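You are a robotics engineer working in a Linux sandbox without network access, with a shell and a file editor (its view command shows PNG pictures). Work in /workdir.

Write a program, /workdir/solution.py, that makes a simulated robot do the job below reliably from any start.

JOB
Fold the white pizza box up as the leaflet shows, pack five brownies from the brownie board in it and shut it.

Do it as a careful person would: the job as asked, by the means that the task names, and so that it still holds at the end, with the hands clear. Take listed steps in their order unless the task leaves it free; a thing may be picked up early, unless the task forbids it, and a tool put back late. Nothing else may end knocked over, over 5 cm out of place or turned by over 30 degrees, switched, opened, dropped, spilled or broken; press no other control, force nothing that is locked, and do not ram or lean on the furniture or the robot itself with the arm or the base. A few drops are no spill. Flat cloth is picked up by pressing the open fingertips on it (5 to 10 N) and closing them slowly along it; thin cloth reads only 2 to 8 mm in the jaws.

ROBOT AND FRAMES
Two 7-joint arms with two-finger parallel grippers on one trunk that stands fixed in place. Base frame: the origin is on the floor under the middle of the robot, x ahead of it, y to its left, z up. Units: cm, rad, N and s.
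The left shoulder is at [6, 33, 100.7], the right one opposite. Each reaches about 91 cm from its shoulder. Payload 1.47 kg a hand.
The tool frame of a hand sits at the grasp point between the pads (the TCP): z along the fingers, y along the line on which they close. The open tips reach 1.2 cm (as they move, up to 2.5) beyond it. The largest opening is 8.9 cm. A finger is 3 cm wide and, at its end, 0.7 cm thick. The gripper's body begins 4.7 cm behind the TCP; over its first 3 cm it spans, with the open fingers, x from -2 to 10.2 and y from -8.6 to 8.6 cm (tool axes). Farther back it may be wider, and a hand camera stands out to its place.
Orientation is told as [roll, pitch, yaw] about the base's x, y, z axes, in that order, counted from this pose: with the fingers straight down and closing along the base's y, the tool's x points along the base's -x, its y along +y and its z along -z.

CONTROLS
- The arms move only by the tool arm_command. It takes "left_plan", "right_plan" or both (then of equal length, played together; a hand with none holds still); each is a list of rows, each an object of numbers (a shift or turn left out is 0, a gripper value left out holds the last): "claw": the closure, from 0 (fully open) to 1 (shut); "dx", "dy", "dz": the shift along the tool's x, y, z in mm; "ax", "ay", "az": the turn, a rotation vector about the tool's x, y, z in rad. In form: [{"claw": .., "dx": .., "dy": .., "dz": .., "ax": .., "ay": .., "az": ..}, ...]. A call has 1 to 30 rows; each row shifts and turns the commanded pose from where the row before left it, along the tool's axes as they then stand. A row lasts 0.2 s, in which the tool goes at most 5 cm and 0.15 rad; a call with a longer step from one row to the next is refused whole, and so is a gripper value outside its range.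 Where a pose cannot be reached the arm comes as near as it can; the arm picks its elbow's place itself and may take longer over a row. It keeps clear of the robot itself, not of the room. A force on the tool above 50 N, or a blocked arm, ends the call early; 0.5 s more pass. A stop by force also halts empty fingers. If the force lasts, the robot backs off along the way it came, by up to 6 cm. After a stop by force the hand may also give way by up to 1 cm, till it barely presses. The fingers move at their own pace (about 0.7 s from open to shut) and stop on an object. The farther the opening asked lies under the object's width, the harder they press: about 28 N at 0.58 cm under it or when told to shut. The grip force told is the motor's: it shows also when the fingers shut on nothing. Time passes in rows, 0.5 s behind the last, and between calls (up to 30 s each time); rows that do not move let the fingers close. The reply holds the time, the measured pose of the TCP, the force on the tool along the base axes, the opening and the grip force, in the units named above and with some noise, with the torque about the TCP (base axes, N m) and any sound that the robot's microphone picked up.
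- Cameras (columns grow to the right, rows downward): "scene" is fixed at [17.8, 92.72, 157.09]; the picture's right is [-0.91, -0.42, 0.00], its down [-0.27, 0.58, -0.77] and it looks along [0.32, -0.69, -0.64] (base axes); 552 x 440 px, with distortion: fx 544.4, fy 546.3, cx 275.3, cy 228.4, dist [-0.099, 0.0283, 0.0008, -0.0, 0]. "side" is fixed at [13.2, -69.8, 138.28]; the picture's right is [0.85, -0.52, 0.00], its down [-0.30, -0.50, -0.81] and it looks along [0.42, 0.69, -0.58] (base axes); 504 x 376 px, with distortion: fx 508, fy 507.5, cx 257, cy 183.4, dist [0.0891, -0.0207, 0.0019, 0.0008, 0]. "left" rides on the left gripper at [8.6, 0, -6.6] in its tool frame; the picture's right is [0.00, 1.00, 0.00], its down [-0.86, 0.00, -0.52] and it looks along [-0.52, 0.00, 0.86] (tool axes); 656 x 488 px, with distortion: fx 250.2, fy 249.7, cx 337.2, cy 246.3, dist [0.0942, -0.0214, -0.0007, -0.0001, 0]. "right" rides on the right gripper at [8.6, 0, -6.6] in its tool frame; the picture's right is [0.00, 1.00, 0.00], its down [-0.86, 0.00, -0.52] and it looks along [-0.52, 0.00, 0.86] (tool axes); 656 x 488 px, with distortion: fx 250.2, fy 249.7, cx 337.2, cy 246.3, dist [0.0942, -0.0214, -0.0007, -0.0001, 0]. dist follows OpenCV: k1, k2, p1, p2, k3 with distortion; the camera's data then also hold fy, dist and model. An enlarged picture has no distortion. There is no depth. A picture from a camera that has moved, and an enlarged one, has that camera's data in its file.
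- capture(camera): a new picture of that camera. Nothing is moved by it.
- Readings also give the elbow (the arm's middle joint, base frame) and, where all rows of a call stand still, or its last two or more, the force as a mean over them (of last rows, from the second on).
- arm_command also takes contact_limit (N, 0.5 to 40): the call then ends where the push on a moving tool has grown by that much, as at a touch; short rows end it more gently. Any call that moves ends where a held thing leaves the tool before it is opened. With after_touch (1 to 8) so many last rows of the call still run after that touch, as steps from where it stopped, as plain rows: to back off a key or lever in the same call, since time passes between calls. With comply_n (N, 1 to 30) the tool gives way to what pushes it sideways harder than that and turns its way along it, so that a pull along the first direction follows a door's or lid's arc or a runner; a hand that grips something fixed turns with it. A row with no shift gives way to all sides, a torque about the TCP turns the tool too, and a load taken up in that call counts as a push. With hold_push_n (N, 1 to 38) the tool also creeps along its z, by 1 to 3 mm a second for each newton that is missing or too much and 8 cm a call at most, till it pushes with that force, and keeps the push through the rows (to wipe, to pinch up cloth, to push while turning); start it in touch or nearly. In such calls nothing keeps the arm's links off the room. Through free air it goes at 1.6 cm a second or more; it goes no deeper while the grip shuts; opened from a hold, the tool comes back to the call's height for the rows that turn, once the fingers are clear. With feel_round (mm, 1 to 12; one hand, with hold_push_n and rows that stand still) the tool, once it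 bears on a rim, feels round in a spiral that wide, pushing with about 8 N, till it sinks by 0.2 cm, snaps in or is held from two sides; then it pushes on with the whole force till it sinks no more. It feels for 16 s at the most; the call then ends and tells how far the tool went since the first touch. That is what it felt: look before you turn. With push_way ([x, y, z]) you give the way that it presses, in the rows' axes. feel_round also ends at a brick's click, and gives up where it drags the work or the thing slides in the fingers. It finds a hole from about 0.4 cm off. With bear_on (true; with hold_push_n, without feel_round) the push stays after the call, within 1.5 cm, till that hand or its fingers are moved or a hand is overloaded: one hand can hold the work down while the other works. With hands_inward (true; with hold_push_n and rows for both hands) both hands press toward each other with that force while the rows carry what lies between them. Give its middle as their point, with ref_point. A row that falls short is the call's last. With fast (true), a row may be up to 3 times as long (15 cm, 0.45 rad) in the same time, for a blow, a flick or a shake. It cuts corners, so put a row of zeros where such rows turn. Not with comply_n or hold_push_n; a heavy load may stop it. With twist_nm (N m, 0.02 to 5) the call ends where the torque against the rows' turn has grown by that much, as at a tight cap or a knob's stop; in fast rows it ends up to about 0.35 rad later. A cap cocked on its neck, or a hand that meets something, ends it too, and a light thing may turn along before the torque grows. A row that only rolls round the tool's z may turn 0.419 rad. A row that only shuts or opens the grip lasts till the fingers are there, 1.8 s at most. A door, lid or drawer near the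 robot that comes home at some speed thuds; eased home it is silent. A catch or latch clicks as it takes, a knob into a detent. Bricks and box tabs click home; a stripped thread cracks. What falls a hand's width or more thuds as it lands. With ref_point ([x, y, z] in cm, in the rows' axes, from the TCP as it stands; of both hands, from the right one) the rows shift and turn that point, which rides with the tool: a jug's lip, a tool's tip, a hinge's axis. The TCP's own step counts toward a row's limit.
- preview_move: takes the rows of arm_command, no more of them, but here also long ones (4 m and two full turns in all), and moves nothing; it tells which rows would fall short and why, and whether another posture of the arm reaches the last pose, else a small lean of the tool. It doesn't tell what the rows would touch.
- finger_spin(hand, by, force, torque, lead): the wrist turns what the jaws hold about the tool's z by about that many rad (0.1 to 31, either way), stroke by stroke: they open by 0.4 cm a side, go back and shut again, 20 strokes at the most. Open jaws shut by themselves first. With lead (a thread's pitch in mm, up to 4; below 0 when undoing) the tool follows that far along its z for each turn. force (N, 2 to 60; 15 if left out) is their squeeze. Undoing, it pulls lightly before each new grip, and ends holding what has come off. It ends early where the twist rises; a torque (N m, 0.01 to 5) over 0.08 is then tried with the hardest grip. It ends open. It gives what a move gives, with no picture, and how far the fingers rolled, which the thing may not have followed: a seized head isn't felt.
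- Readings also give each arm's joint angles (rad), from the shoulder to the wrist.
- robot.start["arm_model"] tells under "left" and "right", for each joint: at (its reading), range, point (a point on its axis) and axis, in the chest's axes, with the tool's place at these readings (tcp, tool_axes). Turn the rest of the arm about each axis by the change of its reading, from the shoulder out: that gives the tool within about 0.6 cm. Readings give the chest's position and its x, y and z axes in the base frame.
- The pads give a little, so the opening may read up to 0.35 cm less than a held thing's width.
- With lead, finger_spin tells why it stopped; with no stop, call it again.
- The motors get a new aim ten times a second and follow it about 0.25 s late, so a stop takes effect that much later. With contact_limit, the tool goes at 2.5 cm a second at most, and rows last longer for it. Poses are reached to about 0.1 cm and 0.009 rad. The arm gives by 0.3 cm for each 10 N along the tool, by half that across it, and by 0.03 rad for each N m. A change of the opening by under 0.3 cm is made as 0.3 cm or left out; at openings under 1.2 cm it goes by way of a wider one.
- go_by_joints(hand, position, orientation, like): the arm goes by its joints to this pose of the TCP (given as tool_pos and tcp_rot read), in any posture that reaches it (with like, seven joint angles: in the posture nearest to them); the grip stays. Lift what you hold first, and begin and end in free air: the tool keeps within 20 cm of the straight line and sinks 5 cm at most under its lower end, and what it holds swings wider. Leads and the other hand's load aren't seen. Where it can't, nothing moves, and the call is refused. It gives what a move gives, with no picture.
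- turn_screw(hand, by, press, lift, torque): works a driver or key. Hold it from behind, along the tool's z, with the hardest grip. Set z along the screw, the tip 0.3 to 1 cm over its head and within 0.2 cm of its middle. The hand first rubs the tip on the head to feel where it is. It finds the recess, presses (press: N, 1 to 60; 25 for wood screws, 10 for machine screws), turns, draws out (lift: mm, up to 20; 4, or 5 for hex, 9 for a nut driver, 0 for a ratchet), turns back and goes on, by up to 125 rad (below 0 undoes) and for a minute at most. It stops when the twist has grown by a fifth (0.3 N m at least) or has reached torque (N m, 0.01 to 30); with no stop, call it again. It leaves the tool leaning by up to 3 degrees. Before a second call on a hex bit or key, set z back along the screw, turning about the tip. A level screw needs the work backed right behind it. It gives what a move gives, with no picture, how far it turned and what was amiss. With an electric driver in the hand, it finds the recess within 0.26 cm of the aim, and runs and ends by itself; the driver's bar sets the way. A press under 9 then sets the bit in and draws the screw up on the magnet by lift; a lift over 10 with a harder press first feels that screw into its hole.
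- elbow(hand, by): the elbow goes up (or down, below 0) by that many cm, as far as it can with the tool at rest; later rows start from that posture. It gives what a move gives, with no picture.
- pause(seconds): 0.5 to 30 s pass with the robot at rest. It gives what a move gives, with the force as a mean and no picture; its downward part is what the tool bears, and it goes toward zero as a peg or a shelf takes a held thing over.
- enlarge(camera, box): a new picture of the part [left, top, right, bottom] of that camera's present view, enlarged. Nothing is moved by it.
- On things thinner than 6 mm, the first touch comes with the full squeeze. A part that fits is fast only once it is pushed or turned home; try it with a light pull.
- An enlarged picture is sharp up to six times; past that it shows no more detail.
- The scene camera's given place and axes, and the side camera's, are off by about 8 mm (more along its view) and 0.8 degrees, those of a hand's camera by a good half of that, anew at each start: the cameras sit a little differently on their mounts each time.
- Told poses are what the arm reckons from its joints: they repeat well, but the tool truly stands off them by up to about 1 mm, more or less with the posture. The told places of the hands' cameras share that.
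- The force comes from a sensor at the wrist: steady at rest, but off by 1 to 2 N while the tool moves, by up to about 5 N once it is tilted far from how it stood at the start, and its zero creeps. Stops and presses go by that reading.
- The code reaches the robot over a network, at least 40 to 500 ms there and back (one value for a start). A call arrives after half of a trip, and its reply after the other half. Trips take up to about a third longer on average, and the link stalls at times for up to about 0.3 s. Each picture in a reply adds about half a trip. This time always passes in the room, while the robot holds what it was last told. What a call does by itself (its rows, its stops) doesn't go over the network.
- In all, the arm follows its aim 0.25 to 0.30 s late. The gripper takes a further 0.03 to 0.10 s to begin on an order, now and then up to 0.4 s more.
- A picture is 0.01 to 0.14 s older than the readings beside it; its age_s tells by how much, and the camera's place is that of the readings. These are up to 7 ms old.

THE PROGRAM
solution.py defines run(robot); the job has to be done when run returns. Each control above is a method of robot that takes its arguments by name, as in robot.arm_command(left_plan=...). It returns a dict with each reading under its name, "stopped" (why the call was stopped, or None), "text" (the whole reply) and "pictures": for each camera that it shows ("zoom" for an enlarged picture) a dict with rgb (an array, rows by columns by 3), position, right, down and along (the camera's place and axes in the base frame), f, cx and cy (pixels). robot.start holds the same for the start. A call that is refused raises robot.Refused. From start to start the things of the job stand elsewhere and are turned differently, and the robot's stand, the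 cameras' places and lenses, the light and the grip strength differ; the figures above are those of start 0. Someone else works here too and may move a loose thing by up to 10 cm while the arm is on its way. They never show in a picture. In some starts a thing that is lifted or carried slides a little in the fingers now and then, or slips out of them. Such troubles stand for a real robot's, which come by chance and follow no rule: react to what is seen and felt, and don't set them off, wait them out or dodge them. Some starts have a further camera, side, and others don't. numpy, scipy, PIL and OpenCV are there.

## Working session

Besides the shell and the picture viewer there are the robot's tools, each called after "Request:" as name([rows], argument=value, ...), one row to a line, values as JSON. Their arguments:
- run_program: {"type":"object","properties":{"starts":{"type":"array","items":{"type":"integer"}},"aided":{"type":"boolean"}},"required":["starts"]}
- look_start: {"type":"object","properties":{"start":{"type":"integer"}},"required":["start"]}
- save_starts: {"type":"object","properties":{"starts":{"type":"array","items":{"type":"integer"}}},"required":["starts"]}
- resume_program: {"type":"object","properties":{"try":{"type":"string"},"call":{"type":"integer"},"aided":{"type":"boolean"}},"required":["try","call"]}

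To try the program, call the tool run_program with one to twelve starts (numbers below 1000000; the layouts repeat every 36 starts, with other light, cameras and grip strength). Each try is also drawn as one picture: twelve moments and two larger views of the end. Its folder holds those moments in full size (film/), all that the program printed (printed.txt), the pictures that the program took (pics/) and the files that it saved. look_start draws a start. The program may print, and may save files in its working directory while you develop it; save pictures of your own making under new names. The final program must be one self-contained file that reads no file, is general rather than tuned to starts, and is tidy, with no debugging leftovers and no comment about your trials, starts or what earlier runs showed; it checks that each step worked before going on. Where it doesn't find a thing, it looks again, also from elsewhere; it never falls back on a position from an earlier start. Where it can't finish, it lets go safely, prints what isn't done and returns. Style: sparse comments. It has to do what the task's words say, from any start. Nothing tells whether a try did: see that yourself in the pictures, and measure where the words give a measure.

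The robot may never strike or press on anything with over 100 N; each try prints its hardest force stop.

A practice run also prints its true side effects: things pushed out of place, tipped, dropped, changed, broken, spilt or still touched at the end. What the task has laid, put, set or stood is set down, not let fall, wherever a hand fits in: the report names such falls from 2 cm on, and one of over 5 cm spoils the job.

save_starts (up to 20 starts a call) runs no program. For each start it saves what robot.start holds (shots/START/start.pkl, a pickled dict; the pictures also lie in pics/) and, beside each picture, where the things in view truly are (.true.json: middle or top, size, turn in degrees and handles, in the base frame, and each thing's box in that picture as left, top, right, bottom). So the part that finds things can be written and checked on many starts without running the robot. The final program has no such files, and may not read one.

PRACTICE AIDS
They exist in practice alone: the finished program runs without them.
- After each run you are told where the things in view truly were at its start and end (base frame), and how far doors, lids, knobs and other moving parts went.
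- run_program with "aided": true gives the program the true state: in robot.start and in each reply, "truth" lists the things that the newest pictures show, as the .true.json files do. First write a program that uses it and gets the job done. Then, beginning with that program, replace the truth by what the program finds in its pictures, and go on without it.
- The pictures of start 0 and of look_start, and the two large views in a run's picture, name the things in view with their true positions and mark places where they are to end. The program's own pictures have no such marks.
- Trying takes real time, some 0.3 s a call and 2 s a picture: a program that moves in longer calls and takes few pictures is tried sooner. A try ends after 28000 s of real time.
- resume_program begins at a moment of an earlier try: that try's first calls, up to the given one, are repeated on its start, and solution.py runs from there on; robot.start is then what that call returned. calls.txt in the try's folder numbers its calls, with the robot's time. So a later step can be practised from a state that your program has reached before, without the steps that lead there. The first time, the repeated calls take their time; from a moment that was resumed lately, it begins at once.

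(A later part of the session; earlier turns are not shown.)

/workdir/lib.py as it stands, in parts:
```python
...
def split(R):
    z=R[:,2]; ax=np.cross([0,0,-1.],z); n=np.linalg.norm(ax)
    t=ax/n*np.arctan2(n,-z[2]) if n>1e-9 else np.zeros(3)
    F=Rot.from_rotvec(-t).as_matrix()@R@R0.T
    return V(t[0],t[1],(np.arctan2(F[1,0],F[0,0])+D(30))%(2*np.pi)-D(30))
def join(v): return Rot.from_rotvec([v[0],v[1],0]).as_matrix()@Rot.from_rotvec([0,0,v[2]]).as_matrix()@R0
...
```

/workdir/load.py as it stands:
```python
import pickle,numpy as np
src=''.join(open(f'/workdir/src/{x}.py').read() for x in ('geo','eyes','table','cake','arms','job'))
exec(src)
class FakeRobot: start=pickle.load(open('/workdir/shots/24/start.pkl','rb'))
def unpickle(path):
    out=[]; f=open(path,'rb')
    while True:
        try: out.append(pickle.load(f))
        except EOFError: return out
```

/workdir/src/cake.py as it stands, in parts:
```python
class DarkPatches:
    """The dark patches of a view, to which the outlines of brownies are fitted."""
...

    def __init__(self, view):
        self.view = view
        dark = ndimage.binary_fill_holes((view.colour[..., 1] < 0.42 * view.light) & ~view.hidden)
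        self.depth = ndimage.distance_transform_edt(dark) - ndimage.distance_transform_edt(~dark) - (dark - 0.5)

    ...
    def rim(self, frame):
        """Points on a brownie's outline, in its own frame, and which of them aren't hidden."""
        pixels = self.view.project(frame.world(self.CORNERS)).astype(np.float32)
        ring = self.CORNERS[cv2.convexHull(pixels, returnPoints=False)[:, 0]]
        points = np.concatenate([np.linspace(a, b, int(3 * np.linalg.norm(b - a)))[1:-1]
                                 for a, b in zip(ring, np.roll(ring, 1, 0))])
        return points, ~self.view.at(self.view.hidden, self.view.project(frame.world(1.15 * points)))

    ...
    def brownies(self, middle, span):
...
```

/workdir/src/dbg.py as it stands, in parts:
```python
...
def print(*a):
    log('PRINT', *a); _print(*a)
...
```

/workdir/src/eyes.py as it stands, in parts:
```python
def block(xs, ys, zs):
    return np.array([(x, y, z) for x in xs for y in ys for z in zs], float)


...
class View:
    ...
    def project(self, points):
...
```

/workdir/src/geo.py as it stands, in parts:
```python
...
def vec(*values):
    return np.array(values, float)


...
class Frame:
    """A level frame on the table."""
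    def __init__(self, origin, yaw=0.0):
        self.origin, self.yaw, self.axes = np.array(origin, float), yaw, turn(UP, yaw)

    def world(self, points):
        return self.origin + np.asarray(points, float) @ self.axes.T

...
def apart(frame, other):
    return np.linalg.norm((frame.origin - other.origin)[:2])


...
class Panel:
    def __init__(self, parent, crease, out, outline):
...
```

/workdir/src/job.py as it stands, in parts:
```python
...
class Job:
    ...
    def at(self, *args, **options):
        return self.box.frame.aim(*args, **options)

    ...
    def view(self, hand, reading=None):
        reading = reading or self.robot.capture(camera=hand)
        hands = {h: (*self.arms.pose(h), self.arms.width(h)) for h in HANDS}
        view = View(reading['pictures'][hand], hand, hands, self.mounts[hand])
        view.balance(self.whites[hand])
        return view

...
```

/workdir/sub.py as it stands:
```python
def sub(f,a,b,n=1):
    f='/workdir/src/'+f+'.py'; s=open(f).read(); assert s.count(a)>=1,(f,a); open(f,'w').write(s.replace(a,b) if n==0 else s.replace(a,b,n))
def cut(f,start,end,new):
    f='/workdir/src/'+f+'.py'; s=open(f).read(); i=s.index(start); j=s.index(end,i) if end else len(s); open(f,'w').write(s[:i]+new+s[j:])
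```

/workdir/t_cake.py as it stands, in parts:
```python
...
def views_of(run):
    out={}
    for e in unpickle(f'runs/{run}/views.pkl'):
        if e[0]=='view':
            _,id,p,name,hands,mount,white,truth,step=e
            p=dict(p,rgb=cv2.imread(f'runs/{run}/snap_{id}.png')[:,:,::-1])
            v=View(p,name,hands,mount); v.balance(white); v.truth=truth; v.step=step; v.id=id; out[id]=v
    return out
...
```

View /workdir/v/a.png

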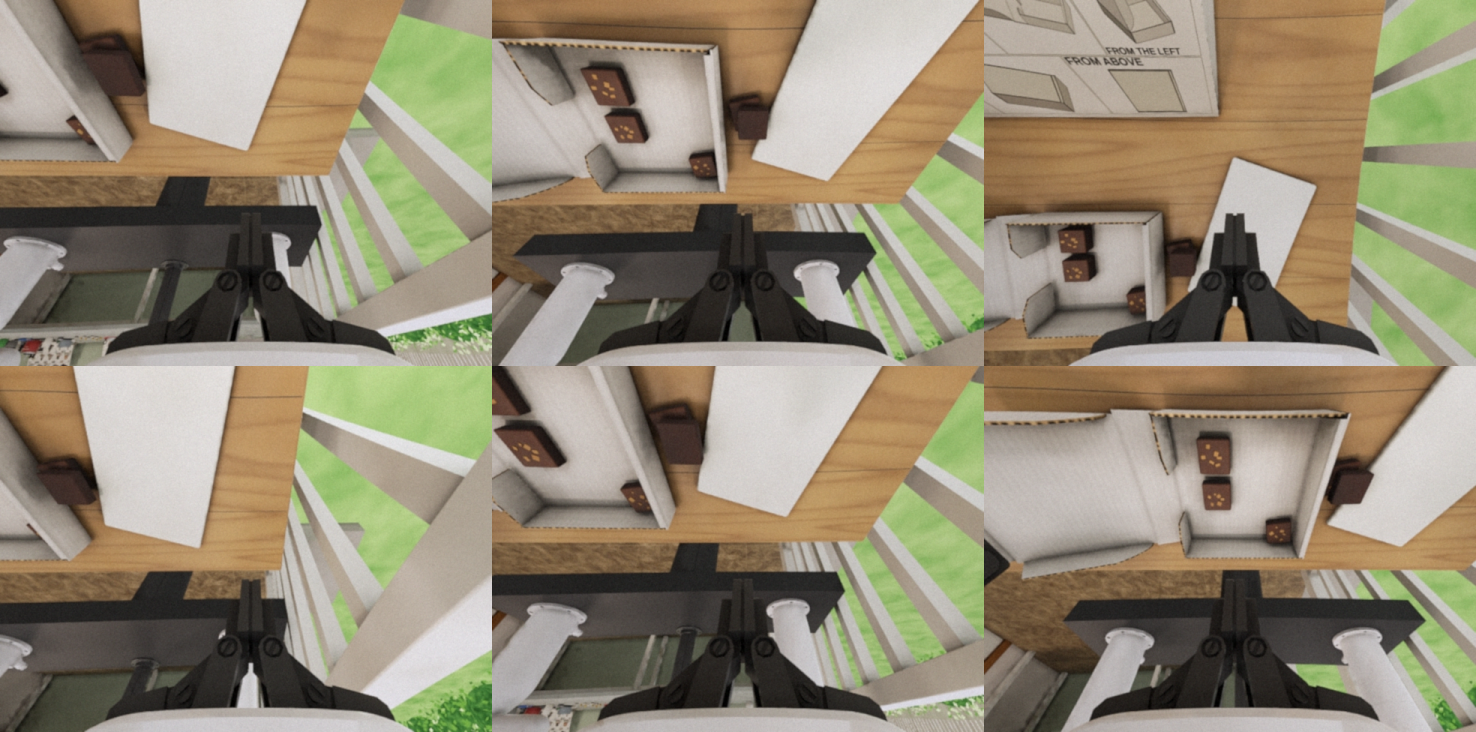

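```bash
cd /workdir && python3 - <<'E'
from t_cake import *
V=views_of('077_start66')
for id in ('551r','553r','555r','557r','559r','561r','563r','565r'):
    P=DarkPatches(V[id]); s=id
    for lv in (0,1,1.8,2.8):
        o=list(P.brownies(vec(52.5,-13,74+lv),5)); s+=f' | {lv}:'+' '.join(f'{f.origin[0]:.1f},{f.origin[1]:.1f} s{q:.2f}' for f,q in o)
    print(s)
for id in ('274r','276r'):
  if id in V:
    P=DarkPatches(V[id]); print(id,[(lv,[(f.origin.round(1).tolist(),round(q,2)) for f,q in P.brownies(vec(53,-12,74+lv),5)]) for lv in (0,1)])
E
```

```text
551r | 0: | 1:54.0,-12.4 s0.48 | 1.8:52.7,-12.8 s0.45 | 2.8:53.2,-12.2 s0.46
553r | 0:53.7,-13.5 s0.52 53.7,-13.5 s0.52 | 1:54.1,-13.9 s0.51 | 1.8:54.4,-14.2 s0.50 | 2.8:
555r | 0: | 1: | 1.8: | 2.8:
557r | 0:51.4,-13.2 s0.46 | 1: | 1.8: | 2.8:
559r | 0: | 1: | 1.8: | 2.8:
561r | 0: | 1: | 1.8: | 2.8:
563r | 0: | 1: | 1.8: | 2.8:
565r | 0:53.8,-13.5 s0.49 | 1:52.3,-13.2 s0.52 54.0,-13.0 s0.47 | 1.8:52.7,-12.7 s0.62 | 2.8:53.2,-12.1 s0.66 53.2,-12.1 s0.66
274r [(0, [([53.3, -13.1, 74.0], np.float64(0.47))]), (1, [([54.0, -13.3, 75.0], np.float64(0.49))])]
276r [(0, [([48.3, -17.7, 74.0], np.float64(0.95))]), (1, [])]
```

```bash
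cd /workdir && python3 - <<'E'
import sys; sys.path.insert(0,'/workdir')
from sub import *
sub('cake','def __init__(self, view):','def __init__(self, view, darkness):')
sub('cake','< 0.42 * view.light) & ~view.hidden','< darkness * view.light) & ~view.hidden')
E
python3 - <<'E'
from t_cake import *
V=views_of('077_start66')
for id,v in V.items():
    if not 270<int(id[:3])<410 and id not in('551r','565r','557r'): continue
    s=id; n=0
    for d in (.42,.33,.27,.22):
        P=DarkPatches(v,d); s+=f' |{d}'
        if id<'500' and P.rim(Frame((53.3,-12.2,74),10))[1].mean()<.9: break
        for lv in ((0,1) if id<'500' else (1.8,)):
            o=[(f,q) for f,q in P.brownies(vec(53.3,-12.2,74+lv),4) if apart(f,Frame((53.3,-12.2,74)))<2.5]; n=1
            s+=' '+(f'{o[0][0].origin[0]-53.3:.1f},{o[0][0].origin[1]+12.2:.1f}:{o[0][1]:.2f}' if o else '-')
    if n: print(s)
E
```

```text
272r |0.42 -0.5,-0.5:0.61 0.6,-0.1:0.56 |0.33 0.2,-0.5:0.63 0.4,-0.1:0.65 |0.27 - - |0.22 - -
274r |0.42 0.1,-0.9:0.47 0.6,-1.1:0.49 |0.33 - - |0.27 - - |0.22 - -
276r |0.42 - - |0.33 - - |0.27 - - |0.22 - -
293r |0.42 -0.5,-0.5:0.62 0.6,-0.2:0.57 |0.33 0.0,-0.5:0.60 0.4,-0.2:0.62 |0.27 - - |0.22 - -
295r |0.42 0.2,-1.0:0.50 0.8,0.3:0.46 |0.33 - 0.9,0.2:0.49 |0.27 - - |0.22 - -
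297r |0.42 - - |0.33 - - |0.27 - - |0.22 - -
300r |0.42 - - |0.33 - 0.8,-1.2:0.62 |0.27 - - |0.22 - -
310r |0.42 -0.4,-0.5:0.55 0.7,-0.2:0.59 |0.33 0.1,-0.5:0.58 0.5,-0.2:0.60 |0.27 - - |0.22 - -
312r |0.42 - 0.7,-1.5:0.51 |0.33 - - |0.27 - - |0.22 - -
314r |0.42 - - |0.33 - - |0.27 - - |0.22 - -
317r |0.42 - - |0.33 - - |0.27 - - |0.22 - -
319r |0.42 - - |0.33 - 0.6,0.6:0.55 |0.27 - - |0.22 - -
331r |0.42 -0.5,-0.5:0.61 0.5,-0.1:0.54 |0.33 0.1,-0.5:0.61 0.4,-0.2:0.63 |0.27 - - |0.22 - -
333r |0.42 0.2,-1.0:0.49 0.6,-1.3:0.52 |0.33 - - |0.27 - - |0.22 - -
335r |0.42 - - |0.33 - - |0.27 - - |0.22 - -
337r |0.42 - - |0.33 0.0,1.1:0.72 0.4,1.0:0.73 |0.27 - - |0.22 - -
341r |0.42 - - |0.33 - - |0.27 - - |0.22 - -
343r |0.42 - 0.4,-0.7:0.47 |0.33 - - |0.27 - - |0.22 - -
346r |0.42 - - |0.33 0.1,-1.3:0.47 - |0.27 - - |0.22 - -
348r |0.42 - - |0.33 - - |0.27 - - |0.22 - -
351r |0.42 -0.4,-0.5:0.61 0.0,-0.1:0.59 |0.33 0.0,-0.5:0.60 0.3,-0.1:0.63 |0.27 - - |0.22 - -
353r |0.42 0.1,-0.8:0.46 0.6,-1.2:0.51 |0.33 - - |0.27 - - |0.22 - -
355r |0.42 - - |0.33 - - |0.27 - - |0.22 - -
357r |0.42 - - |0.33 0.0,1.1:0.60 0.5,-0.2:0.58 |0.27 - - |0.22 - -
361r |0.42 - - |0.33 - - |0.27 - - |0.22 - -
363r |0.42 - 0.4,-0.6:0.50 |0.33 - - |0.27 - - |0.22 - -
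365r |0.42 - - |0.33 0.2,-0.5:0.45 - |0.27 - - |0.22 - -
368r |0.42 - - |0.33 0.1,-0.4:0.53 0.4,-0.8:0.59 |0.27 - - |0.22 - -
370r |0.42 - - |0.33 - 0.5,-0.6:0.53 |0.27 - - |0.22 - -
378r |0.42 -0.5,-0.5:0.61 0.5,-0.1:0.52 |0.33 0.1,-0.5:0.63 0.4,-0.1:0.65 |0.27 - - |0.22 - -
383r |0.42 -0.3,-0.6:0.60 0.6,-0.2:0.57 |0.33 0.1,-0.6:0.63 0.4,-0.2:0.62 |0.27 - - |0.22 - -
385r |0.42 - 0.7,0.3:0.50 |0.33 - - |0.27 - - |0.22 - -
387r |0.42 - - |0.33 - 0.3,-0.3:0.56 |0.27 - - |0.22 - -
389r |0.42 - - |0.33 0.1,1.1:0.57 0.5,-0.2:0.59 |0.27 - - |0.22 - -
393r |0.42 - - |0.33 - 0.5,-0.5:0.49 |0.27 - - |0.22 - -
395r |0.42 - 0.4,-0.6:0.46 |0.33 - - |0.27 - - |0.22 - -
397r |0.42 0.4,-1.2:0.48 - |0.33 - - |0.27 - - |0.22 - -
400r |0.42 - - |0.33 - 0.0,-0.9:0.50 |0.27 - - |0.22 - -
551r |0.42 -0.6,-0.6:0.45 |0.33 -0.6,-0.6:0.50 |0.27 -0.5,-0.5:0.54 |0.22 -
557r |0.42 - |0.33 0.6,0.9:0.48 |0.27 0.6,0.9:0.53 |0.22 -
565r |0.42 -0.6,-0.5:0.62 |0.33 -0.5,-0.5:0.67 |0.27 -0.4,-0.5:0.70 |0.22 -
```

```bash
cd /workdir && python3 - <<'E'
from t_cake import *
V=views_of('077_start66'); rows=[]
for id in ('272r','274r','300r','337r','346r'):
    v=V[id]; c,r=v.project(vec(53.3,-12.2,75)).astype(int); c=np.clip(c,70,586); r=np.clip(r,70,418)
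    col=cv2.GaussianBlur(v.colour,(0,0),0.8)[r-70:r+70,c-70:c+70]; R,G,B=cv2.split(col)
    hue=(G-B)/(G+4)
    dark=G<.42*v.light
    ims=[np.clip(col*1.6,0,255)[...,::-1],cv2.applyColorMap(np.uint8(np.clip(hue*400,0,255)),cv2.COLORMAP_JET),np.dstack([dark*255]*3),np.dstack([(dark&(hue<.3))*255]*3)]
    rows.append(np.vstack([cv2.resize(np.uint8(i),(200,200),interpolation=cv2.INTER_NEAREST) for i in ims]))
cv2.imwrite('v/a.png',np.hstack(rows))
import glob
for run in sorted(x.split('/')[1] for x in glob.glob('runs/07[36]*')):
    tops=[];wood=[]
    for id,v in list(views_of(run).items()):
        if 'pack' not in v.step or len(tops)>25: continue
        col=cv2.GaussianBlur(v.colour,(0,0),0.8); hue=(col[...,1]-col[...,2])/(col[...,1]+4)
        for t in v.truth or []:
            if t['name']=='brownie':
                f=Frame(np.subtract(t['centre'],(0,0,.9)),t['yaw']); p=v.project(f.world(block((-1.6,0,1.6),(-1.6,1.6),[1.8])))
                if not v.at(v.hidden,p).any(): tops.append(np.median(v.at(hue,p)))
        R,G,B=cv2.split(col); w=(R-B>.3*R)&(G>.45*v.light)&(G<.92*R)&~v.hidden
        if w.sum()>1000: wood.append(np.median(hue[w]))
    if tops: print(run[-2:],'top %.2f %.2f'%tuple(np.percentile(tops,[50,90])),'wood %.2f'%np.median(wood),end=' | ')
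E
```

```text
37 top 0.14 0.17 wood 0.29 | 39 top 0.16 0.18 wood 0.32 | 42 top 0.12 0.14 wood 0.31 | 43 top 0.15 0.17 wood 0.31 | 44 top 0.13 0.14 wood 0.29 | 45 top 0.14 0.16 wood 0.28 | 46 top 0.11 0.13 wood 0.28 | 47 top 0.15 0.16 wood 0.29 | 52 top 0.12 0.15 wood 0.30 | 53 top 0.12 0.14 wood 0.28 | 54 top 0.12 0.16 wood 0.29 | 38 top 0.17 0.18 wood 0.32 | 49 top 0.14 0.16 wood 0.32 | 57 top 0.14 0.16 wood 0.30 | 58 top 0.17 0.19 wood 0.31 | 59 top 0.16 0.17 wood 0.30 | 60 top 0.13 0.14 wood 0.29 | 61 top 0.13 0.15 wood 0.29 | 64 top 0.12 0.14 wood 0.32 | 65 top 0.14 0.15 wood 0.34 | 66 top 0.16 0.19 wood 0.32 | 68 top 0.11 0.14 wood 0.28 | 
```

View /workdir/v/a.png

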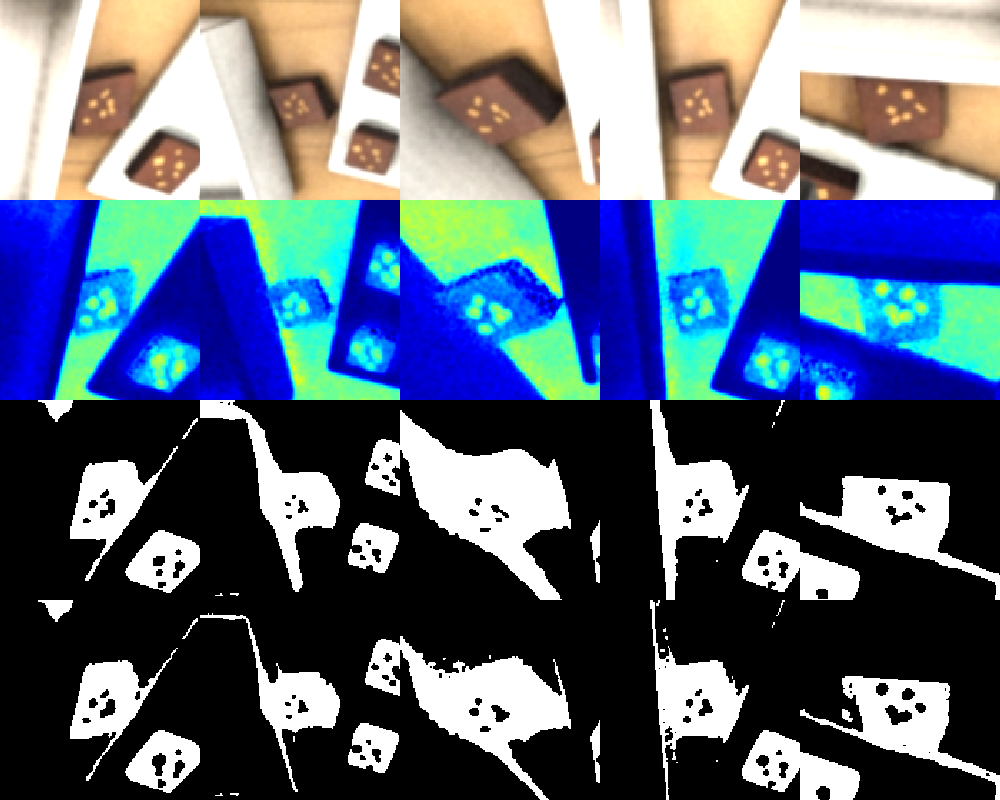

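```bash
cd /workdir && ls && wc -l src/*.py && cat M && cat src/cake.py
```

```text
B
L
M
S
T
__pycache__
cam.py
e.py
e_close.py
e_keep.py
fitk.py
lib.py
load.py
mock.py
ops.py
p.py
pics
runs
shots
show.py
solution.py
src
start0
sub.py
t1.py
t_cake.py
t_find.py
t_level.py
t_res.py
t_tab.py
top.py
tr.py
v
  203 src/arms.py
   65 src/cake.py
  116 src/dbg.py
  256 src/eyes.py
  171 src/geo.py
  761 src/job.py
   10 src/patch.py
   56 src/table.py
 1638 total
#!/usr/bin/env python3
# ./M [final] [cheat=0/1/2] [last=N] [from=RUN:STEP]   builds solution.py
import sys,pickle,glob,os,time,zlib,base64
os.chdir('/workdir'); o=dict(a.split('=') for a in sys.argv[1:] if '=' in a)
src=''.join(open(f'src/{x}.py').read() for x in ('geo','eyes','table','cake','arms','job'))
if 'final' not in sys.argv:
    res=None
    if 'from' in o:
        r,i=o['from'].split(':'); d=glob.glob(f'runs/{r}*')[0]; f=open(d+'/state.pkl','rb')
        while True:
            st=pickle.load(f)
            if st['index']==int(i): break
        res=base64.b64encode(zlib.compress(pickle.dumps(st))); print('resume',os.path.basename(d),'call',st['n'])
    src+=f"\nRESUME={res!r}\nCHEAT={o.get('cheat',0)}\nLAST={o.get('last',99)}\n"+open('src/dbg.py').read()
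    if os.path.exists('src/patch.py'): src+=open('src/patch.py').read()
compile(src,'s','exec'); open('solution.py','w').write(src); print(time.ctime())


class DarkPatches:
    """The dark patches of a view, to which the outlines of brownies are fitted."""
    CORNERS = block((-0.5, 0.5), (-0.5, 0.5), (0, 1)) * BROWNIE
    TOP = block(np.linspace(-1.4, 1.4, 6), np.linspace(-1.4, 1.4, 6), BROWNIE[2:])

    def __init__(self, view, darkness):
        self.view = view
        dark = ndimage.binary_fill_holes((view.colour[..., 1] < darkness * view.light) & ~view.hidden)
        self.depth = ndimage.distance_transform_edt(dark) - ndimage.distance_transform_edt(~dark) - (dark - 0.5)

    def depth_at(self, points):
        pixels = self.view.project(points)
        return ndimage.map_coordinates(self.depth, [pixels[..., 1], pixels[..., 0]], order=1, mode='nearest')

    def rim(self, frame):
        """Points on a brownie's outline, in its own frame, and which of them aren't hidden."""
        pixels = self.view.project(frame.world(self.CORNERS)).astype(np.float32)
        ring = self.CORNERS[cv2.convexHull(pixels, returnPoints=False)[:, 0]]
        points = np.concatenate([np.linspace(a, b, int(3 * np.linalg.norm(b - a)))[1:-1]
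                                 for a, b in zip(ring, np.roll(ring, 1, 0))])
        return points, ~self.view.at(self.view.hidden, self.view.project(frame.world(1.15 * points)))

    def fit(self, start, yaw):
        """The best pose near a guess, and the part of its outline that is seen."""
        def frame(pose):
            return Frame(start + vec(*pose[:2], 0), yaw + 20 * pose[2])

        pose = np.zeros(3)
        for scale in (3, 1):
            points, shown = self.rim(frame(pose))
            fit = least_squares(lambda p: np.r_[self.depth_at(frame(p).world(points[shown])), p], pose,
                                loss='cauchy', f_scale=scale, xtol=1e-3, ftol=1e-3)
            pose = fit.x
        top, around = frame(pose).world(self.TOP), frame(pose).world(points[shown] * (1.3, 1.3, 1))
        if shown.mean() < 0.5 or (self.depth_at(top) > 0).mean() < 0.85:
            return frame(pose), 0
        (red, green, _), beside = (np.median(self.view.at(self.view.colour, self.view.project(p)), 0) for p in (top, around))
        if red < 1.15 * green or beside[1] < 1.45 * green:
            return frame(pose), 0
        return frame(pose), np.exp(-0.5 * (fit.fun[:-3] / 1.6) ** 2).sum() / len(points)

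    def brownies(self, middle, span):
        xs, ys = (np.arange(c - span, c + span, 0.4) for c in middle[:2])
        cells = block(xs, ys, [middle[2]]).reshape(len(xs), len(ys), 3)
        room = 0.4 * ndimage.distance_transform_edt(np.minimum(self.depth_at(cells), self.depth_at(cells + 1.7 * UP)) > 0)
        room[ndimage.maximum_filter(room, 13) > 3.6] = 0
        while room.max() > 1.4:
            start = cells[np.unravel_index(room.argmax(), room.shape)]
            frame, seen = max((self.fit(start, yaw) for yaw in (0, 30, 60)), key=lambda fit: fit[1])
            room[np.linalg.norm(cells - start, axis=2) < 2] = 0
            if seen > 0.45:
                yield frame, seen


def find_brownies(views, middle, span, levels=(0,)):
    """Frames at the foot of the brownies within span of a place; levels: their heights over it, the likeliest first."""
    kept = []
    found = [(frame, seen - 0.18 * rank) for patches in map(DarkPatches, views) for rank, level in enumerate(levels)
             for frame, seen in patches.brownies(middle + level * UP, span)]
    for frame, _ in sorted(found, key=lambda fit: -fit[1]):
        if all(apart(frame, other) > 3 for other in kept):
            kept.append(frame)
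    return kept
```

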